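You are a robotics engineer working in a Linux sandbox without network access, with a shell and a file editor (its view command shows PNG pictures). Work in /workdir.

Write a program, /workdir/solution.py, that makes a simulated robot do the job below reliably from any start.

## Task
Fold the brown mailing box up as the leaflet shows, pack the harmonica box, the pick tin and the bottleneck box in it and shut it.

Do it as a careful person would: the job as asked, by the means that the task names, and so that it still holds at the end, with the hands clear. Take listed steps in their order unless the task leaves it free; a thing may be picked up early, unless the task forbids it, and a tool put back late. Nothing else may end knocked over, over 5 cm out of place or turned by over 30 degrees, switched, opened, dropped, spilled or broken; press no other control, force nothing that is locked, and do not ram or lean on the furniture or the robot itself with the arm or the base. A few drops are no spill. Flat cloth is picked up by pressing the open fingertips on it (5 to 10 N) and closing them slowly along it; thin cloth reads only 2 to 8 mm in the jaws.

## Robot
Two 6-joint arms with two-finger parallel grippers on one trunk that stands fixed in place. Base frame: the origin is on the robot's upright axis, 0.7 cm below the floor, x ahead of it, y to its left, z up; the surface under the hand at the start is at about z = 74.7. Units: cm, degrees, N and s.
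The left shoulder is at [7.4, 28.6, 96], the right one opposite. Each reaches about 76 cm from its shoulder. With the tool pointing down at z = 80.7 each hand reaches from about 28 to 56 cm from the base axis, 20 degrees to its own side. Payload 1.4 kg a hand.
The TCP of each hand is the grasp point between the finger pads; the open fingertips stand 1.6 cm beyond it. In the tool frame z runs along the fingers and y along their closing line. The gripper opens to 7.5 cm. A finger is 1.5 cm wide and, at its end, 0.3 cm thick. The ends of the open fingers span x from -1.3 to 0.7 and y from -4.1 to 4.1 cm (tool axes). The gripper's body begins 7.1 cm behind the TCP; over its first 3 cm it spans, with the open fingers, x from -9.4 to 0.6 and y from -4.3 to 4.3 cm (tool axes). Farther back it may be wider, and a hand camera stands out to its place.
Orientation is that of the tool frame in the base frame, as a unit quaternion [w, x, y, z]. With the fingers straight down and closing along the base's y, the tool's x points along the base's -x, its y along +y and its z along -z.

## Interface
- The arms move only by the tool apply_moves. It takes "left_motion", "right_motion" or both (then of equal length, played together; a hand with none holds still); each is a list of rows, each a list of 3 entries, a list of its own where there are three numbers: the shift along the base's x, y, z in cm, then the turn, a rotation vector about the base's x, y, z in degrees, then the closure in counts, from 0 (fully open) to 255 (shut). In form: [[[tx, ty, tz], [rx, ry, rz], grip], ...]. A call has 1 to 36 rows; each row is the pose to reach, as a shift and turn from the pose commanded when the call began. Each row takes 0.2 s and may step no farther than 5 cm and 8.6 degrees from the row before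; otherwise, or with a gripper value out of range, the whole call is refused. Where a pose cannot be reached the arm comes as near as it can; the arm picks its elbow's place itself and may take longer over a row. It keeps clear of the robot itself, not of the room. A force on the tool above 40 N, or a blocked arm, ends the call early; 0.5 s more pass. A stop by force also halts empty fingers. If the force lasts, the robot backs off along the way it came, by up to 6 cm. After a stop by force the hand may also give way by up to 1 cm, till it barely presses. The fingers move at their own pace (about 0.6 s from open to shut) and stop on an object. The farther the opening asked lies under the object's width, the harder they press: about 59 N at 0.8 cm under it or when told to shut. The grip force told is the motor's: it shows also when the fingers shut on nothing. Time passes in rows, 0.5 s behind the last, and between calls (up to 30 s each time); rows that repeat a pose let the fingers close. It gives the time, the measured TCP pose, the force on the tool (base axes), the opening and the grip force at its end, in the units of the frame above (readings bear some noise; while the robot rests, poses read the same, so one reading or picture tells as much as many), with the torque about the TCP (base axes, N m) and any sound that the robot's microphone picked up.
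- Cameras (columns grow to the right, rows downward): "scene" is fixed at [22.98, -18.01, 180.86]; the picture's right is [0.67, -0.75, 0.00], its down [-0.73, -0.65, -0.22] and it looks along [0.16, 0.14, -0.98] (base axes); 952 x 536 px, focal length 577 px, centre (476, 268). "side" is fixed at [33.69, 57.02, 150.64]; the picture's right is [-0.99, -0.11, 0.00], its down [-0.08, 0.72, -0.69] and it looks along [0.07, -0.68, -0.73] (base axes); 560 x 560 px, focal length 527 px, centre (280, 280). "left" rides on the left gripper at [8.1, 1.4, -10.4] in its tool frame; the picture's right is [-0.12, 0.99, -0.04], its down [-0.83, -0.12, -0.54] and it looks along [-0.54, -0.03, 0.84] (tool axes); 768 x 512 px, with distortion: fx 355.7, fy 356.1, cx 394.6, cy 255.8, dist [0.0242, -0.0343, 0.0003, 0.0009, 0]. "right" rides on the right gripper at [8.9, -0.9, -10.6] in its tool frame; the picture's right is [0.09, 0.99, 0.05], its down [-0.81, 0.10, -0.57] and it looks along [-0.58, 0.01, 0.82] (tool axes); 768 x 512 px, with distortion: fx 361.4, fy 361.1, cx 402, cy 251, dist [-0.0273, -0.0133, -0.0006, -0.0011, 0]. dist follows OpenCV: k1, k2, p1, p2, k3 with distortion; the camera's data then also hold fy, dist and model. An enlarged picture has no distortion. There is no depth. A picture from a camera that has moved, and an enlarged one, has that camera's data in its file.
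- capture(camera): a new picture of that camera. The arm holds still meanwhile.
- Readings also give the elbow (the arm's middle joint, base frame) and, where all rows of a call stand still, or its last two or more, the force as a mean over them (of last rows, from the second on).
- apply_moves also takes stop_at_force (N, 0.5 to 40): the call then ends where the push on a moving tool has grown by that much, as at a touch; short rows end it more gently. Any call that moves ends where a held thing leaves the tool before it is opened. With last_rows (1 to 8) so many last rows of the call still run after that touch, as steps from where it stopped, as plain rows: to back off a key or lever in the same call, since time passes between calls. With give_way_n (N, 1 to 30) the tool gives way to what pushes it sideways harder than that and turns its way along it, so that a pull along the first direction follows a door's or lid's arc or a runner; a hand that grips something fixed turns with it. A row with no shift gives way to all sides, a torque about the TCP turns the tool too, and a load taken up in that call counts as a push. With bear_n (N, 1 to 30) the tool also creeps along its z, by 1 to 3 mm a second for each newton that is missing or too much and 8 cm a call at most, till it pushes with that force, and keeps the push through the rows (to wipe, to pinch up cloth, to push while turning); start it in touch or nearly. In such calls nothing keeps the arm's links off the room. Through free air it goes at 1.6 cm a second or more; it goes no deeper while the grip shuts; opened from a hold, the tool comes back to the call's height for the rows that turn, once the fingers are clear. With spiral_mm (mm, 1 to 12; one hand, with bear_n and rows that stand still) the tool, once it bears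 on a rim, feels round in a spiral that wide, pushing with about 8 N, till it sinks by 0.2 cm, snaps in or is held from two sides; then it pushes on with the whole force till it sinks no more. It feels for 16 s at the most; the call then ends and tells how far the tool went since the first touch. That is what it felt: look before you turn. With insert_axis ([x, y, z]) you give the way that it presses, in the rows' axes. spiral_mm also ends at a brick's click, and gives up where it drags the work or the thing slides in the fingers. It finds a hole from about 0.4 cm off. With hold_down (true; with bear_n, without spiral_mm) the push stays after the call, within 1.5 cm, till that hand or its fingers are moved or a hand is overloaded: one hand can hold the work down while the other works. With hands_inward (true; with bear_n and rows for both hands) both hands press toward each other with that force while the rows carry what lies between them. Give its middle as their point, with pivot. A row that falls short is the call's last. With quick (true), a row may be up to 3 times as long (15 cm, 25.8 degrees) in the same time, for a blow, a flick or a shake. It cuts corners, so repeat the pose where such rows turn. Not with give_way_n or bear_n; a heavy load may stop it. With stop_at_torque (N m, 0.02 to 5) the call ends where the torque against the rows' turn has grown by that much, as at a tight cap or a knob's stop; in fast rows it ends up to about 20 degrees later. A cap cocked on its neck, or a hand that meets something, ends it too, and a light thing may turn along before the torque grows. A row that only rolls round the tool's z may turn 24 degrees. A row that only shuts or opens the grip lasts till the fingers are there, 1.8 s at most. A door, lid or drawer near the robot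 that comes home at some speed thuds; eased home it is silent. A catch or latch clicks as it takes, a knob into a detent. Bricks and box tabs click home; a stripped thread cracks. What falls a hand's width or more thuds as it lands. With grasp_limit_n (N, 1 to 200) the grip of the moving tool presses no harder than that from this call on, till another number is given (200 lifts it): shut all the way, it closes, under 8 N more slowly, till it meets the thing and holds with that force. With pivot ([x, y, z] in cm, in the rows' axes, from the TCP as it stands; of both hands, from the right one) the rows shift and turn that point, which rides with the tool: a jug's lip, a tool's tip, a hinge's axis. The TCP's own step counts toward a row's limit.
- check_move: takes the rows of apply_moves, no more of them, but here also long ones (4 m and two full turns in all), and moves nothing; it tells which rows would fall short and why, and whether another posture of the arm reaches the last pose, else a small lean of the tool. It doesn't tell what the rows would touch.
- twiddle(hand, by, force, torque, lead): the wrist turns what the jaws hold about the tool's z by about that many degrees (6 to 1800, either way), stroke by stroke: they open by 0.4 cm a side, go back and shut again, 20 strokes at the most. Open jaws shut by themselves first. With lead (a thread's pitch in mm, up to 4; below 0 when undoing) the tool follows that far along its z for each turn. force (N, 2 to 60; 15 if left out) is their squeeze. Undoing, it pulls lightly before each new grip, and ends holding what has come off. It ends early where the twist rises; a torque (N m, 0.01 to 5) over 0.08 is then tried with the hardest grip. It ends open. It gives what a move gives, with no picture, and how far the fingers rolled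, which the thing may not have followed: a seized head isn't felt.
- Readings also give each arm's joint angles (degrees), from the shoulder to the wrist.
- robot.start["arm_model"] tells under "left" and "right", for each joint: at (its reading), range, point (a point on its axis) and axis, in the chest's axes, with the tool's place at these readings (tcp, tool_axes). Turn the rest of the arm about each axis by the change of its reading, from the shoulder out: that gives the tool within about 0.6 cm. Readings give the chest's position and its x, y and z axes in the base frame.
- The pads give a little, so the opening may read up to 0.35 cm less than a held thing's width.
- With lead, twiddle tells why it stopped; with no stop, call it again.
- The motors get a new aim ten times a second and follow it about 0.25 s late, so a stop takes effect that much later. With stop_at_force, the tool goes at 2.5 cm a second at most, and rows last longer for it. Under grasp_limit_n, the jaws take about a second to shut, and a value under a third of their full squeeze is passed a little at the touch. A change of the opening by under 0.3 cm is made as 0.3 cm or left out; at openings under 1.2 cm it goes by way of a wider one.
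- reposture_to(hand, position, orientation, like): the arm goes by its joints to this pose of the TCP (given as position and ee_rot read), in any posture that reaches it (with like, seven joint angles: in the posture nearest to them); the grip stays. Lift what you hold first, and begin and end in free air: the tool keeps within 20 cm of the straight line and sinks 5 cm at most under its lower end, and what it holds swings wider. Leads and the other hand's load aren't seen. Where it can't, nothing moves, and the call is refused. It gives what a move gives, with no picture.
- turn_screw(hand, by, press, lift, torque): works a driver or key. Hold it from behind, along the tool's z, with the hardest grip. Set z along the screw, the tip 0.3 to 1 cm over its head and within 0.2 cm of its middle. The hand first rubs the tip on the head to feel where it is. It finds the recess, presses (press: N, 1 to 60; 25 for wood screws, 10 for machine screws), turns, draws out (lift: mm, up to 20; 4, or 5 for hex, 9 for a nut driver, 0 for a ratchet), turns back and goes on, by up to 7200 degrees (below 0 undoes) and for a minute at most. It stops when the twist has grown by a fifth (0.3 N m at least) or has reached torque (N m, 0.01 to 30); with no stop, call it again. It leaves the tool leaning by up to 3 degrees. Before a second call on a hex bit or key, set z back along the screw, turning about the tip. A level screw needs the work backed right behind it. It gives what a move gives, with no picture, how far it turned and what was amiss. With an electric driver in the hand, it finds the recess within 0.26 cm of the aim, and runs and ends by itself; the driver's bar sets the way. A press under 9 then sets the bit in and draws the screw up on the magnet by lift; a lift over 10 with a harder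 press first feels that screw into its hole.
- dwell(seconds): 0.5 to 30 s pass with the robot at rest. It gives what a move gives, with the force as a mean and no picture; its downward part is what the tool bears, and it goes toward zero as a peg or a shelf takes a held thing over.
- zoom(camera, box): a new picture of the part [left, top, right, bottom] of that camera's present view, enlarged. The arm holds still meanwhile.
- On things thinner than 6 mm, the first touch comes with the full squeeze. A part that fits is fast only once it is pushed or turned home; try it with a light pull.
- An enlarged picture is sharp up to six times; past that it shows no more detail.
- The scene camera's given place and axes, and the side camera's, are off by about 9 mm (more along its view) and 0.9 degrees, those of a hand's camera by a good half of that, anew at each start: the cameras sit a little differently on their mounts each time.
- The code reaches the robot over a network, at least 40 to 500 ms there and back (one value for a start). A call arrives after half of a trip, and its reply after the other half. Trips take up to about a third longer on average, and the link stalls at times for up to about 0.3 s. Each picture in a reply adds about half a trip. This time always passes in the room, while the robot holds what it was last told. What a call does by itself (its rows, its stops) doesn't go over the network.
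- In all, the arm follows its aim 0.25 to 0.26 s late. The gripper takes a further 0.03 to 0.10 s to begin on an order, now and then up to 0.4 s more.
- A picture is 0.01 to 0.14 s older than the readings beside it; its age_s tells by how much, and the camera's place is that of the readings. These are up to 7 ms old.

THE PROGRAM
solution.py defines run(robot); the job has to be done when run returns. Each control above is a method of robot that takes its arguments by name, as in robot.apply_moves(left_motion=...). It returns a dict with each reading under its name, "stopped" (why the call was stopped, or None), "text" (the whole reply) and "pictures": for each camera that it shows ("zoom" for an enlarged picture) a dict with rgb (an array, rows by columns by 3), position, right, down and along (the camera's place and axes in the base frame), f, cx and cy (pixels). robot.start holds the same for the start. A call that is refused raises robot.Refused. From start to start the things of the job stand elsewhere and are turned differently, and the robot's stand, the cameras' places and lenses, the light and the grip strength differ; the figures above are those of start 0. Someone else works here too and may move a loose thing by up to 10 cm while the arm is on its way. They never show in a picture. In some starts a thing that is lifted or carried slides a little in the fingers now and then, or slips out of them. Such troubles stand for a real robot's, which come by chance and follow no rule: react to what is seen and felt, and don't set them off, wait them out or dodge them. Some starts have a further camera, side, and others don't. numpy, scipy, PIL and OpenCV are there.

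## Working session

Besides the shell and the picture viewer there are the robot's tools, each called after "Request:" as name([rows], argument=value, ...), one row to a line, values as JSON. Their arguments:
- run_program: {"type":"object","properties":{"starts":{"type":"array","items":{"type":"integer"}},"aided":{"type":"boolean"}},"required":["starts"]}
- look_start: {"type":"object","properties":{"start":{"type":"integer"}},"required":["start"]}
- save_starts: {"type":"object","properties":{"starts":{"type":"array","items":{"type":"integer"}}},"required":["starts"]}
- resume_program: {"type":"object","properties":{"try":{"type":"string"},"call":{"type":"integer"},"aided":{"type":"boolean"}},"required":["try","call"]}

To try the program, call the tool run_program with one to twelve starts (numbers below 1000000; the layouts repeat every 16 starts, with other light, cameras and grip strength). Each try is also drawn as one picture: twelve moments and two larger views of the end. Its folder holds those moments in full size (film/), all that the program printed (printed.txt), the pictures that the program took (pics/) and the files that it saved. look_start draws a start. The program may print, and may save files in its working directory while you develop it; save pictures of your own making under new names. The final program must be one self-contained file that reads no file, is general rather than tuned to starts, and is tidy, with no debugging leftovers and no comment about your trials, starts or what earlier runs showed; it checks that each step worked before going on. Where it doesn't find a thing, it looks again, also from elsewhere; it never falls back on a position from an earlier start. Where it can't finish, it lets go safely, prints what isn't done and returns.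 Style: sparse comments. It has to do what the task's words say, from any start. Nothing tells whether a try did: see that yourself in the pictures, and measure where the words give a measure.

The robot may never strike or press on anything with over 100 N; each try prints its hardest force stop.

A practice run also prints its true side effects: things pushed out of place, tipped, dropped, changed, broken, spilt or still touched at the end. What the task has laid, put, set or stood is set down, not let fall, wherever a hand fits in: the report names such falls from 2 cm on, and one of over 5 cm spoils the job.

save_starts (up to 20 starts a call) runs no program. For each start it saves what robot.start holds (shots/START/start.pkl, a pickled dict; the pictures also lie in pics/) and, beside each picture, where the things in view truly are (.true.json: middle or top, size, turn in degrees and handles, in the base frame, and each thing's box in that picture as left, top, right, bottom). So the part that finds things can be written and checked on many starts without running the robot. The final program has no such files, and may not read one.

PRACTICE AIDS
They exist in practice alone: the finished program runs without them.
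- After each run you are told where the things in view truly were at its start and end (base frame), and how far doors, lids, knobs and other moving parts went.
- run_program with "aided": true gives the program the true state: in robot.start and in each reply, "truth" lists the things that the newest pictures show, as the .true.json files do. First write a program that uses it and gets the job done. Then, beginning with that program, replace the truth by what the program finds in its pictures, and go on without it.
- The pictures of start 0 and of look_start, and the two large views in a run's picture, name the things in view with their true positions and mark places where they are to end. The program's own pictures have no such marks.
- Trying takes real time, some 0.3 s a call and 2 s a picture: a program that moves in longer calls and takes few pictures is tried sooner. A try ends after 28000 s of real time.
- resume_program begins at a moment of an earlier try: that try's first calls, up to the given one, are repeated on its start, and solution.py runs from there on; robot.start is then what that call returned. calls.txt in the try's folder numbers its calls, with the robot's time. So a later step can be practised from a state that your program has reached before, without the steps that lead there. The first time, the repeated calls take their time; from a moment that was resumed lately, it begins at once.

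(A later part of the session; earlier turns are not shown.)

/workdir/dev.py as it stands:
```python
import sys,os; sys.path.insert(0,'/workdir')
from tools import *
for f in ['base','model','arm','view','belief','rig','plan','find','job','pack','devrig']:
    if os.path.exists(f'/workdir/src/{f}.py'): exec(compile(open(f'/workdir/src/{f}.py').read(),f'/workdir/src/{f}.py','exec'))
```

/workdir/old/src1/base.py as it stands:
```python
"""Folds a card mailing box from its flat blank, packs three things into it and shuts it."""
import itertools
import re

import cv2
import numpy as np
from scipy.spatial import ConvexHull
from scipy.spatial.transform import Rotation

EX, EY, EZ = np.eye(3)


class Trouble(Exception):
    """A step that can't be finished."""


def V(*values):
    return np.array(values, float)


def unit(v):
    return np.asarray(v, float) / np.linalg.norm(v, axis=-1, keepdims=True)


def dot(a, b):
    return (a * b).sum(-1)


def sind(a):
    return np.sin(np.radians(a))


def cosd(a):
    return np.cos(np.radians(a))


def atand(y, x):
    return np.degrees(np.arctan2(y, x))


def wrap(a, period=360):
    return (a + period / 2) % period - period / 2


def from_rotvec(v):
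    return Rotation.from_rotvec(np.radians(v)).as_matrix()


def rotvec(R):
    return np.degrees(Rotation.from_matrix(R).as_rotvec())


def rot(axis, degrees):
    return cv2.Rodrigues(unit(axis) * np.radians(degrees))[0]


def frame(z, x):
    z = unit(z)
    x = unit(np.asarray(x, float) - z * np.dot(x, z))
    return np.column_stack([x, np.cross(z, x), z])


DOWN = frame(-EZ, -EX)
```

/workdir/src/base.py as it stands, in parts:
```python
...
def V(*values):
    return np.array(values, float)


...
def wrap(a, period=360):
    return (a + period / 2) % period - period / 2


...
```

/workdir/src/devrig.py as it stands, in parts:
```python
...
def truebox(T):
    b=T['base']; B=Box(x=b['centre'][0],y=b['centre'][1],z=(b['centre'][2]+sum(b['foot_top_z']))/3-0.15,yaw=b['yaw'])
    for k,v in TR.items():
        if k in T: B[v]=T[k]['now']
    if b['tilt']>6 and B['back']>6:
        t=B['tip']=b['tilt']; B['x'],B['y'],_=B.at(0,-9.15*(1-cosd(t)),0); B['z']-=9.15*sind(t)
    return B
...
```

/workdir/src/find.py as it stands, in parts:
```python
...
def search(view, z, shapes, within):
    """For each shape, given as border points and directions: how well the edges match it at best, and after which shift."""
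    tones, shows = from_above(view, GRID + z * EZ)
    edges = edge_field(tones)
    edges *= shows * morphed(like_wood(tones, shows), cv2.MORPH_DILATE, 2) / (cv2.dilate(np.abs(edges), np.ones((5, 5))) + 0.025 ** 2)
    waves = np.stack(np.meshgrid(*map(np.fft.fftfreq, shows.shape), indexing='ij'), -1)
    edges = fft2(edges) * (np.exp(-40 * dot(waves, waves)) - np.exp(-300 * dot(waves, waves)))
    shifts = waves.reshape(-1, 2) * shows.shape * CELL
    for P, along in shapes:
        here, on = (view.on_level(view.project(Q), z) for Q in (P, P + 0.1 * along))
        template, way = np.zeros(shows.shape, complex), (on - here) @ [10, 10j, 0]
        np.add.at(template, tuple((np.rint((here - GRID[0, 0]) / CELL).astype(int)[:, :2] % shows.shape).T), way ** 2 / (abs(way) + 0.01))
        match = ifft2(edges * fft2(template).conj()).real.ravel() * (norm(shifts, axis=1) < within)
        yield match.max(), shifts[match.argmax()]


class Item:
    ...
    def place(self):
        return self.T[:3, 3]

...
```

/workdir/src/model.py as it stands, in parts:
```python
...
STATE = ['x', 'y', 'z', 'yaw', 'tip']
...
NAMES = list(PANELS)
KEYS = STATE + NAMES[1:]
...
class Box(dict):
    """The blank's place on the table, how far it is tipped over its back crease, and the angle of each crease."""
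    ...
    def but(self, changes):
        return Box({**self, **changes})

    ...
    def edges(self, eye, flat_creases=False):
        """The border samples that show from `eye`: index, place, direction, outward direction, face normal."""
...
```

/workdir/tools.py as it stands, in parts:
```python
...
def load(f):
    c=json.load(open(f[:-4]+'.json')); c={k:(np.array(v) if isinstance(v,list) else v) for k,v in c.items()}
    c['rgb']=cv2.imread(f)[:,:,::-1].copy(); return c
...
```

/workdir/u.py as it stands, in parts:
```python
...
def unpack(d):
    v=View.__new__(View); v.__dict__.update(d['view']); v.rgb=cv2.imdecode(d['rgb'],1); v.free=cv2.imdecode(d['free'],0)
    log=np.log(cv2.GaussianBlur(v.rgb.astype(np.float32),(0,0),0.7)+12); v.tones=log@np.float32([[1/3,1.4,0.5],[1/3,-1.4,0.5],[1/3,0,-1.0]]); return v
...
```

```bash
cd /workdir && cat > tmp/t7.py <<'E'
from u import *
import random
fs=[f for f in sorted(glob.glob('runs/08[01]*/f0*.pkl'))]; random.seed(1); random.shuffle(fs); n=0; rng=np.random.default_rng(0); R=[]
for f in fs:
    d=pickle.load(open(f,'rb'))
    if not d['a'] or 'base' not in d['truth'] or d['tag']=='survey': continue
    T=truebox(d['truth']); b=Box(zip(KEYS,d['before'][0]))
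    if max(abs(wrap(b[k]-T[k])) for k in STATE[:4])>2 or d['truth']['base']['tilt'] in range(2,30): continue
    vs=[unpack(v) for v in d['views']]; new=b.but({k:T[k] for k in NAMES[1:]+['tip']}); off=rng.uniform(-1,1,3)*[7,7,15]; B=new.but({k:b[k]+o for k,o in zip(('x','y','yaw'),off)})
    s=f[9:-4]+' '+d['tag']
    for v in vs[:-1]:
        v.place(v.terms@d['before'][0]); turns=range(-30,31,3)
        sc,sh=map(np.array,zip(*search(v,B['z'],[B.but({'yaw':B['yaw']+t}).edges(v.p,True)[1:3] for t in turns],14)))
        i=np.argmax(sc); e=V(*sh[i],turns[i])+off; R.append((v.cam,norm(e/[1,1,3])))
        if R[-1][1]>1.2: print(s,v.cam,e.round(1))
    n+=1
    if n>=70: break
for c in('scene','side'): print(c,np.mean([r[1]<1.2 for r in R if r[0]==c]))
E
time ./py tmp/t7.py
```

```text
start5/f0064 stand_up S- scene [ 3.1 -0.8  1.2]
start1/f0181 fold_ear FE+ scene [ 3.6  0.4 -2.6]
start1/f0181 fold_ear FE+ side [2.8 1.6 0.4]
start7/f0215 fold_ear BE- scene [-2.5  1.6  1.3]
start7/f0215 fold_ear BE- side [-3.3 -2.4  7.3]
start5/f0218 fold_ear BE- scene [-5.9 10.8  6.1]
start14/f0378 stand_up W+ scene [1.4 2.7 0.9]
start9/f0214 lift_front scene [ 3.5  2.3 -1.8]
start14/f0140 carry 40,6,174 scene [-0.4  2.5 -2.2]
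start7/f0301 raise_back scene [-2.5  2.4  1.4]
start7/f0301 raise_back side [ 2.7 -2.4  1.4]
start14/f0352 overbend W- scene [0.8 1.6 2.9]
start4/f0310 break_crease FL scene [-2.9 -3.4 -1.5]
start4/f0310 break_crease FL side [3.9 2.2 4.5]
start14/f0044 break_crease S- scene [ 0.6 -3.2 -1.9]
start1/f0139 stand_up S+ scene [ 2.3 -3.2 -2.7]
start1/f0139 stand_up S+ side [2.7 1.6 0.3]
start7/f0183 fold_ear BE+ scene [-3.8  7.1  4. ]
start7/f0183 fold_ear BE+ side [-3.   2.7  1. ]
start7/f0284 lift_back scene [-2.   2.6 -2.3]
start7/f0284 lift_back side [-2.4  1.8  0.7]
start0/f0106 stand_up S+ scene [-2.3 -2.3 -0.3]
start0/f0106 stand_up S+ side [-0.3  2.1 -0.3]
start4/f0065 stand_up S- scene [ 2.3 -3.8 -2.3]
start4/f0065 stand_up S- side [-0.9 -3.   0.7]
start7/f0467 pack harm scene [ 5.4  4.3 -6.4]
start7/f0467 pack harm side [ 2.6 -2.1 -0.4]
start3/f0258 lift_front scene [-1.6 -0.7 -1.2]
start3/f0258 lift_front side [-1.6 -0.7 -1.2]
start5/f0049 break_crease S- scene [-2.3  0.7  1.5]
start3/f0132 break_crease S+ scene [-1.1  2.6 -1.4]
start3/f0132 break_crease S+ side [-1.1  2.6 -1.4]
start4/f0079 overbend S- scene [ 2.7 -2.6 -0.3]
start4/f0079 overbend S- side [ 2.7 -2.2 -0.3]
start0/f0215 fold_ear BE- scene [ 2.3 -2.4 -0.8]
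start0/f0215 fold_ear BE- side [-10.5  -1.2  -0.8]
start14/f0185 carry 40,3,174 scene [-1.   2.6 -1. ]
start7/f0151 fold_ear FE+ scene [-2.7  1.8  0.8]
start7/f0151 fold_ear FE+ side [-10.3   3.   -5.2]
start4/f0417 fold_wings scene [-2.   2.4 -0. ]
start4/f0417 fold_wings side [ 2.8 16.8  3. ]
start14/f0409 lay_lid scene [-3.  -7.5 -0.1]
start7/f0444 fold_wings scene [15.5 -2.2 -4.3]
start7/f0444 fold_wings side [14.7 -1.4 10.7]
start9/f0198 fold_ear BE- scene [ 2.4  2.  -0.4]
start4/f0450 pack harm scene [-2.   4.5  0.3]
start4/f0450 pack harm side [-1.6 -6.7 -2.7]
start0/f0120 overbend S+ scene [ 1.2 -3.  -2.1]
start0/f0120 overbend S+ side [4.4 7.  0.9]
start1/f0051 break_crease S- scene [3.6 2.2 3.4]
start1/f0051 break_crease S- side [2.8 3.8 9.4]
start7/f0561 shut scene [-2.5  1.1 -1.3]
start7/f0561 shut side [-2.5 -2.5  1.7]
start7/f0289 carry 42,12,181 scene [-2.9  2.2 -0.3]
start7/f0289 carry 42,12,181 side [-2.5  3.4 -0.3]
start13/f0154 fold_ear FE- scene [2.1 2.1 1. ]
start3/f0067 break_crease S- scene [ 3.   2.3 -1. ]
start3/f0067 break_crease S- side [ 2.6  1.9 -1. ]
start14/f0059 stand_up S- scene [ 1.3  3.6 -2.1]
start4/f0280 lift_back scene [-2.   2.4  0.4]
start4/f0280 lift_back side [ 1.6 -2.  -2.6]
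start7/f0519 pack bott scene [-15.4   6.3  -5.5]
start7/f0519 pack bott side [1.8 1.9 0.5]
start7/f0360 break_crease W+ scene [16.8  4.2 -5.1]
start7/f0360 break_crease W+ side [ 0.4 13.8  3.9]
start0/f0136 fold_ear FE+ scene [-9.7 13.2 17. ]
start0/f0136 fold_ear FE+ side [-3.3 -0.4 -1. ]
start14/f0250 roll_front scene [ 1.  -6.2  2. ]
start5/f0129 carry 36,9,-3 scene [0.1 3.  4.3]
start5/f0174 fold_ear FE- scene [ 0.6 -5.   0.7]
start9/f0182 carry 40,3,-185 scene [ 3.4  2.8 -1.4]
start14/f0099 stand_up S+ scene [ 0.3 -2.8 -0.3]
start5/f0158 carry 38,-3,-3 scene [ 1.6  2.5 -2.2]
start1/f0108 break_crease S+ scene [ 3.6  1.4 -1.4]
start1/f0108 break_crease S+ side [-6.  -0.2  7.6]
start0/f0282 roll_front scene [ 2.9  2.1 -1.6]
start0/f0282 roll_front side [ -3.1  12.9 -10.6]
start9/f0058 stand_up S- scene [1.1 2.1 1.3]
start4/f0475 pack pick scene [-1.9  2.   0.9]
start4/f0475 pack pick side [1.3 1.6 0.9]
start4/f0377 break_crease W+ scene [-1.3  2.1  2.4]
start4/f0377 break_crease W+ side [-11.7   8.1  -3.6]
start1/f0124 stand_up S+ scene [ 2.5 -3.6 -2.9]
start1/f0124 stand_up S+ side [2.9 1.6 0.1]
start13/f0183 carry 38,3,180 scene [ 2.2 -1.6  1.9]
start14/f0201 fold_ear BE- scene [ 1.  -2.5  0.9]
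start4/f0220 lift_front scene [-1.4  1.9 -0.7]
start4/f0220 lift_front side [ 2.6 -1.7  2.3]
start14/f0268 lift_back scene [-2.3  2.8 -1.1]
start7/f0274 lift_back scene [-2.7  2.5  1.3]
start7/f0274 lift_back side [ 2.5 -1.9 -1.7]
start13/f0043 break_crease S+ scene [ 3.7  1.  -3.5]
start3/f0192 fold_ear FE- scene [-0.3  2.4 -1. ]
start3/f0192 fold_ear FE- side [ 2.5  1.6 -1. ]
start4/f0411 lay_lid scene [ 1.6 -6.  -1.6]
start4/f0411 lay_lid side [ 2.8 16.4  1.4]
start1/f0068 stand_up S- scene [  0.2 -15.5   4.2]
start1/f0068 stand_up S- side [3.  2.5 4.2]
start13/f0059 stand_up S+ scene [ 0.4  4.2 -1. ]
start7/f0198 carry 36,6,181 scene [-1.9  2.9 -1.2]
start7/f0198 carry 36,6,181 side [2.5 2.9 1.8]
start9/f0108 stand_up S+ scene [-1.7  1.3  0.8]
start7/f0493 pack pick scene [ 3.1  5.8 -3.5]
start7/f0493 pack pick side [9.9 3.  2.5]
start3/f0160 overbend S+ scene [-0.6  2.3 -0.8]
start3/f0160 overbend S+ side [-0.6  2.3 -0.8]
start14/f0314 stand_up FL scene [0.7 1.7 3.6]
start7/f0134 overbend S+ scene [ 0.8 -2.   2.9]
start7/f0134 overbend S+ side [-11.2   2.8  -3.1]
start5/f0235 lift_front scene [ 1.9  1.4 -1.1]
start9/f0256 lift_back scene [2.  2.  1.3]
scene 0.0
side 0.0
real	0m17.705s
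user	0m17.541s
sys	0m0.096s
```

```bash
cd /workdir && sed -i 's|(on - here) @ \[10, 10j, 0\]|(on - here) @ [10j, -10, 0]|' src/find.py && ./py tmp/t7.py | tail -12
```

```text
start1/f0051 break_crease S- side [-0.4  0.2  9.4]
start7/f0561 shut scene [-0.5 -1.3 -1.3]
start14/f0059 stand_up S- scene [ 1.3  0.8 -2.1]
start1/f0108 break_crease S+ side [-6.4  2.6 16.6]
start0/f0282 roll_front side [ -8.7   6.1 -10.6]
start4/f0377 break_crease W+ side [2.3 2.9 5.4]
start4/f0411 lay_lid side [ 0.  18.4  4.4]
start1/f0068 stand_up S- scene [-2.2  0.1  7.2]
start13/f0059 stand_up S+ scene [ 1.2  1.4 -1. ]
start14/f0314 stand_up FL scene [-1.3 -0.7  3.6]
scene 0.8571428571428571
side 0.7804878048780488
```

```bash
cd /workdir && wc -l src/*.py && cat src/base.py src/model.py
```

```text
   186 src/arm.py
   120 src/base.py
    92 src/belief.py
   128 src/devlib.py
   135 src/devrig.py
   236 src/find.py
   381 src/job.py
   167 src/model.py
   226 src/pack.py
   240 src/plan.py
   167 src/rig.py
   121 src/view.py
  2199 total
"""Folds a card mailing box from its flat blank, packs three things into it and shuts it."""
import collections
import copy
import itertools
import re

import cv2
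import numpy as np
from numpy.linalg import inv, norm
from scipy.fft import fft2, ifft2
from scipy.spatial.distance import cdist
from scipy.spatial.transform import Rotation

EX, EY, EZ = np.eye(3)


class Trouble(Exception):
    """A step that can't be finished."""


class Mishap(Trouble):
    """A stroke that was cut short and may be tried again."""


def V(*values):
    return np.array(values, float)


def unit(v):
    return np.asarray(v, float) / np.linalg.norm(v, axis=-1, keepdims=True)


def dot(a, b):
    return (a * b).sum(-1)


def sind(a):
    return np.sin(np.radians(a))


def cosd(a):
    return np.cos(np.radians(a))


def heading(a):
    return V(cosd(a), sind(a))


def atand(y, x):
    return np.degrees(np.arctan2(y, x))


def wrap(a, period=360):
    return (a + period / 2) % period - period / 2


def from_rotvec(v):
    return Rotation.from_rotvec(np.radians(v)).as_matrix()


def rotvec(R):
    return np.degrees(Rotation.from_matrix(R).as_rotvec())


def rot(axis, degrees):
    return cv2.Rodrigues(unit(axis) * np.radians(degrees))[0]


def frame(z, x):
    z = unit(z)
    x = unit(np.asarray(x, float) - z * np.dot(x, z))
    return np.column_stack([x, np.cross(z, x), z])


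def pose(p=(0, 0, 0), R=np.eye(3)):
    T = np.zeros(np.shape(R)[:-2] + (4, 4))
    T[..., :3, :3], T[..., :3, 3], T[..., 3, 3] = R, p, 1
    return T


def split(T):
    return T[..., :3, 3], T[..., :3, :3]


def moved(T, points):
    return points @ np.swapaxes(T[..., :3, :3], -1, -2) + T[..., None, :3, 3]


def shifted(x=0.0, y=0.0, z=0.0):
    return pose((x, y, z))


def turned(axis, degrees):
    return pose(R=rot(axis, degrees))


def lying(x, y, z, yaw):
    return pose((x, y, z), rot(EZ, yaw))


def steps(first, last, step):
    return np.linspace(first, last, int(abs(last - first) / step + 1.99))


DOWN = frame(-EZ, -EX)


class Prism:
    """All that lies over the convex hull of some points, up to a height."""

    def __init__(self, points, top=0.0, within=0.001):
        hull = cv2.approxPolyDP(cv2.convexHull(np.float32(points)[:, :2].copy()), within, True)[:, 0].astype(float)
        self.normals = unit((np.roll(hull, -1, 0) - hull)[:, ::-1] * [1, -1])
        self.offsets, self.top = dot(self.normals, hull), top

    def beside(self, P):
        return np.max([P[..., 0] * a + P[..., 1] * b - c for (a, b), c in zip(self.normals, self.offsets)], 0)

    def distance(self, P):
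        return np.hypot(np.maximum(self.beside(P), 0), np.maximum(P[..., 2] - self.top, 0))


# ---------------------------------------------------------------- the blank
# Blank frame: origin under the middle of the floor, x across, y toward the lid, z up.

HALF_CARD = 0.15
STATE = ['x', 'y', 'z', 'yaw', 'tip']


class Panel:
    def __init__(self, name, parent, hinge, outward, outline):
        self.name, self.parent = name, parent
        self.hinge = V(*hinge, HALF_CARD)
        self.axis = np.cross(V(*outward, 0), EZ)
        poly = np.array(outline, float)
        self.outline = poly if cv2.contourArea(np.float32(poly), True) > 0 else poly[::-1]
        out, along = (poly - hinge) @ outward, (poly - hinge) @ self.axis[:2]
        self.reach = out.max()
        self.crease = pose(self.hinge + self.axis * along[out > self.reach - 0.01].mean(), frame(-EZ, -self.axis))
        self.beside = Prism(poly).beside

    def bent(self, angle):
        turn = rot(self.axis, angle)
        return pose(self.hinge - turn @ self.hinge, turn)


def mirrored(half):
    return half + [(-x, y) for x, y in half[::-1]]


def make_panels():
    panels = [
        Panel('floor', None, (0, 0), (1, 0), mirrored([(8.65, -9.15), (8.65, 9.15)])),
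        Panel('front', 'floor', (0, -9.15), (0, -1), mirrored([(8.79, -9.15), (8.79, -14.27), (8.39, -14.27)])),
        Panel('top', 'front', (0, -14.27), (0, -1), mirrored([(8.39, -14.27), (8.39, -14.92)])),
        Panel('inner', 'top', (0, -14.92), (0, -1),
              mirrored([(8.39, -14.92), (8.1, -19.8), (6.52, -19.8), (6.32, -20.1), (3.2, -20.1), (3.0, -19.8)])),
        Panel('back', 'floor', (0, 9.15), (0, 1), mirrored([(8.67, 9.15), (8.67, 14.27), (8.25, 14.27)])),
        Panel('lid', 'back', (0, 14.27), (0, 1), mirrored([(8.25, 14.27), (8.25, 31.56)])),
        Panel('flap', 'lid', (0, 31.56), (0, 1), mirrored([(7.72, 31.56), (6.5, 35.83)]))]
    for s, tag in ((1, '+'), (-1, '-')):
        def on_side(points):
            return [(s * x, y) for x, y in points]
        panels += [
            Panel('side' + tag, 'floor', (s * 8.65, 0), (s, 0),
                  on_side([(8.65, -8.85), (13.76, -8.85), (13.76, 8.85), (8.65, 8.85)])),
            Panel('front ear' + tag, 'side' + tag, (0, -8.85), (0, -1),
                  on_side([(8.98, -8.85), (13.6, -8.85), (13.6, -12.8), (12.6, -14.77), (8.98, -14.77)])),
            Panel('back ear' + tag, 'side' + tag, (0, 8.85), (0, 1),
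                  on_side([(8.98, 8.85), (13.6, 8.85), (13.6, 12.65), (12.6, 14.65), (8.98, 14.65)])),
            Panel('wing' + tag, 'lid', (s * 8.25, 0), (s, 0),
                  on_side([(8.25, 14.89), (9.05, 15.05), (9.9, 15.63), (10.78, 16.62), (11.68, 17.95),
                           (12.5, 19.57), (12.5, 29.2), (8.25, 30.94)]))]
    return {p.name: p for p in panels}


PANELS = make_panels()
NAMES = list(PANELS)
KEYS = STATE + NAMES[1:]


def lineage(name):
    return [] if name == 'floor' else [name] + lineage(PANELS[name].parent)


def make_edge_samples(spacing=0.6):
    """Points on the panels' borders: panel, place, outward direction, and the crease they lie on (0: a cut edge)."""
    rows = []
    slots = [np.array([(a, -8.71), (a, -8.22), (a + 3.66, -8.22), (a + 3.66, -8.71)]) for a in (-6.6, 2.94)]
    for i, panel in enumerate(PANELS.values()):
        joined = [p for p in PANELS.values() if p.parent and panel.name in (p.name, p.parent)]
        for poly in [panel.outline] + (slots if i == 0 else []):
            for a, b in zip(poly, np.roll(poly, -1, 0)):
                length = np.linalg.norm(b - a)
                if length < 0.6:
                    continue
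                t = (b - a) / length
                crease = [NAMES.index(p.name) for p in joined
                          if max(abs(np.cross(p.axis, V(*e, 0) - p.hinge)[2]) for e in (a, b)) < 0.02]
                n = max(1, round(length / spacing))
                rows += [(i, *(a + (b - a) * (k + 0.5) / n), t[1], -t[0], max(crease + [0])) for k in range(n)]
    rows = np.array(rows)
    flat = np.zeros((len(rows), 1))
    return (rows[:, 0].astype(int), np.hstack([rows[:, 1:3], flat + HALF_CARD]),
            np.hstack([rows[:, 3:5], flat]), rows[:, 5].astype(int))


EDGE_PANEL, EDGE_POINT, EDGE_OUT, EDGE_CREASE = make_edge_samples()
MOVED_BY = np.array([[h in lineage(n) for h in NAMES[1:]] for n in NAMES])


class Box(dict):
    """The blank's place on the table, how far it is tipped over its back crease, and the angle of each crease."""

    def __init__(self, *args, **values):
        super().__init__({k: 0.0 for k in KEYS})
        self.update(*args, **values)

    def but(self, changes):
        return Box({**self, **changes})

    def toward(self, other, share):
        return self.but({key: self[key] + share * (other[key] - self[key]) for key in ('x', 'y', 'yaw')})

    @property
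    def T(self):
        return pose((self['x'], self['y'], self['z']), rot(EZ, self['yaw']))

    def at(self, x, y, z):
        return (self.T @ V(x, y, z, 1))[:3]

    def frames(self, T=None):
        """Where each panel's part of the flat blank has gone."""
        out = {'floor': (self.T if T is None else T) @ PANELS['back'].bent(-self['tip'])}
        for name in NAMES[1:]:
            out[name] = out[PANELS[name].parent] @ PANELS[name].bent(self[name])
        return out

    def crease(self, name):
        """In the blank's frame: x along the crease, y outward and z downward as seen from the panel it hangs on."""
        return self.frames(np.eye(4))[PANELS[name].parent] @ PANELS[name].crease

    def outline(self):
        """Points on the panels' borders, in the blank's frame."""
        return moved(np.array(list(self.frames(np.eye(4)).values()))[EDGE_PANEL], EDGE_POINT[:, None])[EDGE_CREASE == 0, 0][::3]

    def edges(self, eye, flat_creases=False):
        """The border samples that show from `eye`: index, place, direction, outward direction, face normal."""
        frames = self.frames()
        ts, Rs = split(np.array(list(frames.values()))[EDGE_PANEL])
        P = np.einsum('nij,nj->ni', Rs, EDGE_POINT) + ts
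        out = np.einsum('nij,nj->ni', Rs, EDGE_OUT)
        facing = np.sign(((eye - P) * Rs[:, :, 2]).sum(1))
        face = Rs[:, :, 2] * facing[:, None]
        bend = np.array([0.0] + [self[n] for n in NAMES[1:]])[EDGE_CREASE] * facing
        P = P + HALF_CARD * (face - out * np.tan(np.radians(np.clip(bend, 0, 130)) / 2)[:, None])
        shows = (EDGE_CREASE == 0) | (np.abs(bend) > 35) | (EDGE_CREASE == EDGE_PANEL) & flat_creases
        for i, name in enumerate(NAMES):
            t, R = split(frames[name])
            a, b = (P - t) @ R - V(0, 0, HALF_CARD), (eye - t) @ R - V(0, 0, HALF_CARD)
            for level in (HALF_CARD - 0.02, 0.02 - HALF_CARD):
                u = (level - a[:, 2]) / (b[2] - a[:, 2] + 1e-9)
                hit = a[:, :2] + u[:, None] * (b - a)[:, :2]
                inside = PANELS[name].beside(hit) < 0.05
                shows &= ~(inside & (u * np.linalg.norm(b - a, axis=1) > 0.1) & (u < 1) & (EDGE_PANEL != i))
        k = np.flatnonzero(shows)
        return k, P[k], np.cross(Rs[k, :, 2], out[k]), out[k], face[k]

    def jacobian(self, k, P):
        J = np.zeros((len(P), 3, len(KEYS)))
        J[:, :, :3] = np.eye(3)
        J[:, :, 3] = np.radians(np.cross(EZ, P - self.at(0, 0, 0)))
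        J[:, :, 4] = np.radians(np.cross(-self.T[:3, 0], P - self.at(*PANELS['back'].hinge)))
        frames = self.frames()
        for j, name in enumerate(NAMES[1:]):
            t, R = split(frames[name])
            m = MOVED_BY[EDGE_PANEL[k], j]
            J[m, :, len(STATE) + j] = np.radians(np.cross(R @ PANELS[name].axis, P[m] - t - R @ PANELS[name].hinge))
        return J

    def distances(self, P, T=None):
        """About how far points are from each panel."""
        out = {}
        for name, F in self.frames(T).items():
            p = (P - F[:3, 3]) @ F[:3, :3]
            out[name] = np.hypot(np.maximum(PANELS[name].beside(p), 0), p[..., 2] - HALF_CARD) - HALF_CARD
        return out
```

```bash
cd /workdir && cat src/job.py
```

```text
# ---------------------------------------------------------------- folding

WALL, LID = PANELS['front'].reach, PANELS['lid'].reach
PRESS = 26
BROKEN, RAISED = 7, 38


def kept(angle):
    """The angle that a crease springs back to."""
    return 0.59 * angle


def flap_of(name, tilt):
    """A flap's length and the ways to set a hand across its crease."""
    span = 6 if 'side' in name else 4
    return PANELS[name].reach, grips(steps(-span, span, 2), np.linspace(-tilt, tilt, 5), lambda x, t: abs(x) / 50 + abs(t) / tilt / 3)


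def ear_grips(crease):
    up = np.sign(crease[2, 0])
    return grips([0.85 * up], up * np.arange(-135, -44, 15), lambda x, t: abs(abs(t) - 90) / 150)


def closing(angle, length=LID):
    """A finger behind the lid when that stands at this angle from the table. Past upright the other one backs the box."""
    back = min(angle - np.interp(angle, [20, 60], [0, 10]), 90)
    tilt, opening = np.interp(angle, [20, 100], [-45, -35]), np.interp(angle, [100, 120], [0, 7.4])
    bite = np.interp(angle, [50, 100, 125], [2, 5.5, 8.6]) if angle < 125 else length + np.interp(angle, [150, 157], [5, 5.8]) / cosd(angle)
    along = max(angle, 104 + tilt)
    out, up = WALL * heading(back) + length * heading(angle) - bite * heading(along) + 0.2 * heading(angle - 90)
    return Stage(spot(out, up, tilt) @ shifted(y=opening / 2), opening, {'back': back, 'lid': angle - back})


def tucking(angle, flap):
    """Fingertips on the lid's flap, seen from the front crease."""
    out, up = V(-18.3, WALL + HALF_CARD) + LID * heading(180 - angle) + 2.8 * heading(187 - angle - flap)
    return spot(out, up, -30)


FRONT_PANELS = lineage('inner') + ['front ear+', 'front ear-']
FRONT_GRIP = spot(-0.33, 1.8)
WALL_GRIP = spot(-0.33, 3.4)
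WALL_STOP = spot(0.2, 3.8, -40) @ shifted(y=-1.2)


class Work:
    """A hand set for a stroke."""

    def __init__(self, rig, stroke, arm, grip):
        self.rig, self.stroke, self.arm, self.grip = rig, stroke, arm, grip
        self.helper = self.held = None

    @property
    def base(self):
        return self.rig.box.T @ self.stroke.base

    def at(self, T):
        return self.base @ T @ self.grip

    @property
    def before(self):
        return self.at(self.stroke.stages[0].T) @ shifted(z=-self.stroke.back_off)

    @property
    def now(self):
        return inv(self.base) @ self.arm.pose @ inv(self.grip)

    @property
    def height(self):
        return -self.now[2, 3]

    def on(self, box):
        """Where a hand that holds the box is when the box lies so."""
        return box.frames()['floor'] @ self.held

    def push(self, out, up, lever=(0, 0, 0)):
        R = self.base[:3, :3]
        return force(R @ V(0, out, -up), R @ lever)

    def arrive(self):
        self.rig.travel(self.arm, self.before, self.stroke.stages[0].opening)

    def follow(self, path, **options):
        if not self.rig.move(self.arm, path, **options):
            raise Mishap('the %s hand was stopped' % self.arm.name)

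    def move(self, path, **options):
        self.follow([(None if w[0] is None else self.at(w[0]), *w[1:]) for w in path], **options)

    def go(self, T=None, opening=None, push=None, **options):
        self.move([(T, opening, push)], **options)

    def leave(self, opening):
        self.go(None, opening, NO_PUSH)
        self.rig.go(self.arm, self.arm.aim @ shifted(z=-self.stroke.back_off), step=2)


class Folder(Finder):
    locked = False

    @property
    def holder(self):
        return self.left.holding or self.right.holding

    def begin(self, *strokes):
        """Slides the box to where one of these strokes can be made, if need be, and sets a hand for it."""
        option = self.choose(strokes, self.box)
        for _ in range(3):
            goal = option.score < FAIR and self.walls() and self.place_for(strokes, option.score)
            if not goal:
                break
            self.carry(goal)
            option = self.choose(strokes, self.box)
        return self.set_hands(option)

    def set_hands(self, option):
        """Brings a hand before its stroke, and the other to the box if the stroke needs that."""
        _, _, stroke, arm, grip, hold = option
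        if arm is None:
            raise Trouble('no hand reaches')
        work, planned = Work(self, stroke, arm, grip), self.box.T
        work.arrive()
        if isinstance(stroke.helper, Stroke):
            work.helper = Work(self, stroke.helper, self.other(arm), hold)
            work.helper.arrive()
            self.look([work.helper.arm.name])
        elif not stroke.helper:
            self.park(self.other(arm))
        if self.look([arm.name]) < 0.45:
            self.review(arm)
        if norm(between(planned, self.box.T) / [4, 4, 4, 1, 1, 1]) > 2:
            raise Mishap('the box has moved')
        if hold is not None and not work.helper:
            self.steady(self.other(arm), hold)
        self.home_in(arm, work.before)
        return work

    def break_crease(self, name):
        """One fingertip pins the blank while the other catches the flap's edge, and the hand rolls over the first."""
        def rolled(angle, width):
            return spot(reach - width, 0.3, angle) @ shifted(y=width / 2 - angle / 120)
        reach, ways = flap_of(name, 15)
        astride = Stage(spot(reach / 2 - 0.4, HALF_CARD, -3), reach + 2.2, press=PRESS)
        work = self.begin(Stroke(self.box.crease(name), [astride, Stage(rolled(32, 6), 6, {name: 38}, press=PRESS)],
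                                 ways, [name], 1.6))
        work.move([(astride.T,), (None, None, work.push(0, -PRESS))], step=1)
        work.go(shifted(y=0.2) @ astride.T, reach - 1, rest=1, grasp_limit_n=14)
        width = work.arm.opening
        here = shifted(*(work.now - rolled(0, width))[:2, 3])
        work.move([(here @ rolled(a, width), None, work.push(0, -PRESS, -lean(a)[:3, 1] * width / 2)) for a in steps(0, 34, 6)], rest=3)
        work.leave(FULL_OPENING)
        self.review(work.arm, {name: 12})

    def stand_up(self, name, angle):
        """Shuts the jaws on a slightly raised flap, which stands it up, and leans it on to `angle`."""
        reach, ways = flap_of(name, 30)
        edge = reach * cosd(self.box[name])
        down = spot(edge + 0.7, 0, -3) @ shifted(y=-3.5)
        work = self.begin(Stroke(self.box.crease(name), [Stage(down, 7, press=8), Stage(on_flap(angle, 2.5), 0.3, {name: angle})],
                                 ways, [name], 3.5))
        work.move([(down, None, work.push(0, -4)), (spot(edge / 2, 0, -3), edge, work.push(0, -7))], step=1, grasp_limit_n=55)
        path = [(spot(np.interp(w, [0, 3], [0.5, 2.8]), np.interp(w, [0, 3], [1.6, 0])), w * (w > 1.2)) for w in steps(edge, 0, 0.45)]
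        work.move(path)
        work.go(spot(0, 2.0), 0, work.push(0, -2), rest=4)
        radius = work.height
        path = [(on_flap(a, radius),) for a in steps(90, angle, 7)]
        work.move(path, rest=3)
        work.move(path[::-1])
        edge = reach * cosd(kept(angle))
        work.go(spot(edge / 2, radius), edge + 2.5)
        work.leave(edge + 2.5)
        self.review(work.arm, {name: kept(angle)}, 1.5)

    def overbend(self, name, angle):
        """One fingertip pins the blank while the other shuts and draws a raised flap far past upright."""
        def bending(a):
            tilt = min((a - start) * 0.8, 34, (187 - a) * 0.8)
            width = (pin * cosd(tilt) + reach * cosd(a - tilt) + HALF_CARD if a < 90 + tilt
                     else (pin * sind(a) + HALF_CARD * (1 + cosd(a))) / sind(a - tilt))
            return Stage(spot(-pin, HALF_CARD, tilt) @ shifted(y=width / 2), width, {name: a}, press=24)

        def pressing(stage):
            return stage.T, stage.opening, work.push(-3, -stage.press, -stage.T[:3, 1] * stage.opening / 2)
        reach, ways = flap_of(name, 20)
        start = self.box[name]
        pin = min(7.2 - reach * cosd(start), reach + 0.9, 3.6 if name == 'top' else 6)
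        down = Stage(spot(reach * cosd(start) + 0.9, HALF_CARD) @ shifted(y=-3.75), FULL_OPENING)
        work = self.begin(Stroke(self.box.crease(name), [down] + [bending(a) for a in steps(start, angle, 40)], ways, [name], 6))
        work.move([(shifted(z=-0.5) @ down.T,), (spot(3.75 - pin, 0.6),)], step=1.5)
        path = [pressing(bending(a)) for a in steps(start, angle, 8)]
        work.move(path, step=1, rest=5, grasp_limit_n=30)
        self.hold()
        work.move(path[:len(path) // 4:-1], step=1)
        work.go(shifted(y=0.7) @ bending(start + 20).T, FULL_OPENING, NO_PUSH)
        work.leave(FULL_OPENING)
        self.review(work.arm, {name: kept(angle)})

    def walls(self):
        return [name for name in ('side+', 'side-', 'front') if self.box[name] > (80 if name == 'front' else RAISED)]

    def wall_holds(self, floors, bends=None):
        """The strokes that take a wall and go with the floor through these places, which bend creases by `bends`."""
        box, strokes = self.box, []
        for name in self.walls():
            edge, grip = WALL * cosd(box[name]), FRONT_GRIP if name == 'front' else on_flap(88, 1.8)
            stages = [Stage(spot(edge / 2 + grip[1, 3], 1.6), abs(edge) + 3)]
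            stages += [Stage(grip, 1 if bends else 4, bend, floor) for floor, bend in zip(floors, bends or itertools.repeat({}))]
            ways = grips((-6.9, -5, -2.6, 0, 2.6, 5, 6.9), range(-54, 55, 9), lambda x, t: abs(t) / 200)
            strokes += [Stroke(box.crease(name), stages, ways, FRONT_PANELS if name == 'front' else [name], 5.5)]
        return strokes

    def take(self, work):
        """The hand takes a wall by its faces and keeps it."""
        work.go(work.stroke.stages[0].T, step=1.5)
        work.go(work.stroke.stages[1].T, 0, grasp_limit_n=55, rest=4)
        work.held = work.stroke.base @ shifted(z=1.8 - work.height) @ work.stroke.stages[1].T @ work.grip
        work.arm.holding = work
        return work

    def release(self, work, expected=()):
        work.arm.holding = None
        work.leave(4.5)
        self.review(work.arm, expected, 1.5)

    def rock(self, work, name, first, last):
        """Tips the held box over a crease, which the table then bends."""
        work.follow([(self.box.T @ PANELS[name].bent(-tip) @ work.held, None, force(-min(tip / 4, 4) * EZ))
                     for tip in steps(first, last, 5)], rest=2)

    def carry(self, goal):
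        """Slides the box to where `goal` has it, or as far as one hold allows."""
        holder, part = self.holder, 1
        for part in () if holder else (1, 0.7, 0.45, 0.25):
            option = self.choose(self.wall_holds([inv(self.box.T) @ self.box.toward(goal, u * part).T for u in (0, 0.5, 1)]), self.box)
            if option.score > FAIR:
                break
        work = holder or self.take(self.set_hands(option))
        self.park(self.other(work.arm))
        work.follow([(work.on(self.box.toward(goal, u * part)),) for u in (0.25, 0.5, 0.75, 1)], step=1.5, turn=3)
        self.belief.x[:4] = list(self.box.toward(goal, part).values())[:4]
        if holder:
            self.review(work.arm, slid=1.5)
        else:
            self.release(work)

    def fold_ear(self, name, angle):
        start, side = self.box[name], PANELS[name].parent
        base = self.box.but({side: 88}).crease(name)
        around = Stage(shifted(z=3.6 * cosd(self.box[side])) @ on_flap(start, 4.3), 4)
        stages = [Stage(on_flap(a, 4.3), 0.3, {name: a, side: 88}) for a in np.linspace(start, angle, 6)]
        work = self.begin(Stroke(base, [around] + stages, ear_grips(base), [name], 4, NAMES))
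        work.go(around.T, step=1.5)
        work.go(None, 0, grasp_limit_n=20)
        work.move([(on_flap(a, 4.3),) for a in steps(start, angle, 7)], rest=5)
        self.hold()
        work.move([(on_flap(a, 4.3),) for a in steps(angle, kept(angle), 7)])
        work.leave(3)
        self.review(work.arm, {name: kept(angle)}, 0.3)

    def tipping(self, name):
        tips = (0, 20, 38, 55)
        return self.wall_holds([PANELS[name].bent(-tip) for tip in tips], [{name: tip} for tip in tips])

    def lift_front(self):
        work = self.take(self.begin(*self.tipping('front')))
        self.rock(work, 'front', 0, 55)
        self.hold()
        self.rock(work, 'front', 55, 0)
        self.release(work, {'front': 25})

    def roll_front(self):
        """The back of a finger lifts the front wall and tips the inner wall over the ears; the jaws press it home."""
        def lifting(front):
            tilt, bite = min(front / 2 - 55, 0), np.interp(front, [50, 90], [2.0, 1.5])
            out, up = 10.65 * heading(front) - bite * heading(max(front, 104 + tilt))
            return Stage(spot(out + 0.2, up, tilt), 0, {'front': front})

        def rolling(angle):
            front = np.interp(angle, [135, 160], [90, 76])
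            out, up = WALL * heading(front) + V(-0.3, 0.1) + 3.9 * heading(angle)
            opening = np.interp(angle, [95, 150, 185, 205], [0, 2.1, 2.1, 0.6]) - 3.9 * min(cosd(angle), 0)
            T = spot(out, up, np.interp(angle, [90, 150], [-10, 0])) @ shifted(y=opening / 2)
            return Stage(T, opening, dict(front=front, top=(angle - front) / 2, inner=(angle - front) / 2))
        rise = [lifting(a) for a in steps(self.box['front'], 90, 12)]
        start = rise[0]._replace(T=shifted(y=1.4) @ rise[0].T)
        shut = Stage(spot(-0.33, 0.8), 1, dict(front=90, top=90, inner=90))
        work = self.begin(Stroke(self.box.crease('front'), [start] + rise[1::2] + [rolling(a) for a in steps(100, 225, 25)] + [shut],
                                 grips((-1.5, 0, 1.5), range(-30, 31, 10), lambda x, t: abs(x) / 20 + abs(t) / 100),
                                 lineage('inner'), 4, ['floor']))
        work.go(start.T)
        work.move([(s.T, 0, work.push(*2 * heading(s.angles['front'] + 90))) for s in rise], step=1.2)
        for angle in steps(105, 210, 15):
            work.go(*rolling(angle)[:2], work.push(*5 * heading(np.interp(angle, [90, 150, 230], [200, 270, 290]))), step=1.2)
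        self.locked = any(self.seat_tabs(work) for _ in range(3))
        work.leave(2.5)
        self.review(work.arm, dict.fromkeys(lineage('inner') + lineage('front ear+') + lineage('front ear-'), 89), 0.5)

    def seat_tabs(self, work):
        """Squeezes the double wall at its foot, then bears down on it with an easing grip till the tabs click."""
        for _ in range(4):
            if work.height > 1.8:
                work.go(spot(-1, work.height - 0.2), 2.6, work.push(0, -4))
                work.go(spot(-1.3, max(work.height - 2.2, 1.0)), 3.2, step=0.8)
        work.go(spot(-0.33, 1.3), 0, work.push(0, -2), step=0.4, rest=6, grasp_limit_n=55)
        clicks = self.clicks
        if 0.55 < work.arm.opening < 1.15:
            work.go(spot(-0.33, work.height), 0, work.push(0, -28), rest=3)
            for squeeze in (24, 20, 17, 14):
                if self.clicks == clicks and work.height > 0.7:
                    work.go(rest=4, grasp_limit_n=squeeze)
            work.go(None, 0, NO_PUSH)
        work.move([(None, 2), (spot(-0.33, 2.5),)])
        return self.clicks > clicks

    def take_for_lid(self):
        """The hand on the front's side takes the box, which leaves the lid to the other."""
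        strokes = self.tipping('back')
        for stroke in strokes:
            stroke.costs = stroke.costs + (stroke.poses[:, -1] @ V(0, 0, -15, 1))[:, 1] / 30
            stroke.only = self.left if cosd(self.box['yaw']) < 0 else self.right
        return self.take(self.begin(*strokes))

    def lift_back(self):
        holder = self.holder or self.take_for_lid()
        self.rock(holder, 'back', 0, 55)
        self.hold()
        self.rock(holder, 'back', 55, 0)
        self.review(holder.arm, {'back': 20})

    def push_lid(self, angles, length, helper=None):
        """Sets a finger behind the lid, ready to push it through these angles from the table."""
        pushes = [closing(angle, length) for angle in angles]
        pushes[0] = pushes[0]._replace(T=shifted(0, 1.5, 0.8) @ pushes[0].T)
        ways = grips((-1.5, 0, 1.5), range(-40, 41, 10), lambda x, t: abs(x) / 20 + abs(t) / 100)
        return self.begin(Stroke(self.box.crease('back'), pushes, ways, ['lid', 'flap'], 3, helper))

    def raise_back(self):
        start, length = self.box['back'] + self.box['lid'], LID + PANELS['flap'].reach
        work = self.push_lid(steps(start, 98, 18), length)
        work.move([(work.stroke.stages[0].T,)] + [(closing(a, length).T,) for a in steps(start, 98, 5)], step=2)
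        self.hold()
        work.move([(closing(a, length).T,) for a in steps(98, 28, 5)], step=2)
        work.leave(0)
        self.review(work.arm, {'back': 38, 'lid': 0})

    def lay_lid(self, tip):
        """Tips the held box back so that the lid lies on the table, or with `tip` 0 sets it upright again."""
        holder = self.holder or self.take_for_lid()
        self.rock(holder, 'back', self.box['tip'], tip)
        self.belief.expect('tip', tip, 0.01)
        self.review(self.other(holder.arm), {'tip': tip, 'back': tip, 'lid': 0} if tip else {'back': 20, 'lid': 0})

    def shut(self):
        """The wings go in by themselves; the flap, whose spring holds the lid, is tucked in by the second hand."""
        start, flap = self.box['back'] + self.box['lid'], self.box['flap']
        angles = [*np.linspace(start, 115, 5), 148, 156, 158, 169]
        poses = [WALL_GRIP] * 5 + [WALL_STOP, shifted(z=-2) @ tucking(156, flap), tucking(158, flap), tucking(169, 99)]
        holds = [Stage(T, 2.6 * (angle < 150), closing(angle).angles) for T, angle in zip(poses, angles)]
        ways = grips((-3, -1.5, 0, 1.5, 3), range(-40, 41, 10), lambda x, t: abs(x) / 20 + abs(t) / 100)
        work = self.push_lid(angles, LID, Stroke(self.box.crease('front'), holds, ways, FRONT_PANELS + ['flap', 'lid']))
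        helper = work.helper
        helper.move([(WALL_GRIP,), (None, 0, HOLD / 3)], step=1.5, rest=3, grasp_limit_n=30)
        work.move([(work.stroke.stages[0].T,)] + [closing(a)[:2] for a in steps(start, 115, 4)], step=2)
        helper.move([(None, 0, NO_PUSH), (shifted(y=-0.7) @ WALL_GRIP, 2.4), (WALL_STOP,)])
        work.move([closing(a)[:2] for a in steps(115, 150, 4)])
        helper.move([(WALL_STOP @ shifted(z=-2.5),), (spot(6, 6.5, -30), 0)], step=1.5)
        work.move([closing(a)[:2] for a in steps(150, 157, 4)])
        self.home_in(work.arm, work.at(closing(157).T))
        helper.move([(spot(4, 13, -30),), (poses[-3],)])
        self.home_in(helper.arm, helper.at(poses[-3]))
        helper.move([(tucking(162, flap),)], step=0.7)
        helper.move([(tucking(160, a), 0, helper.push(-4 * (a - flap) / (102 - flap), -1)) for a in steps(flap + 10, 102, 8)], step=0.7)
        helper.go(tucking(170, 100), step=0.7)
        work.go(closing(173).T)
        helper.go(spot(3, 7.5, -30), 0, NO_PUSH)
        work.go(closing(180).T, None, work.push(0, -14), rest=4)
        self.hold()
        work.leave(None)
        self.review(work.arm, {'back': 90, 'lid': 90, 'flap': 88}, 1.5)
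```

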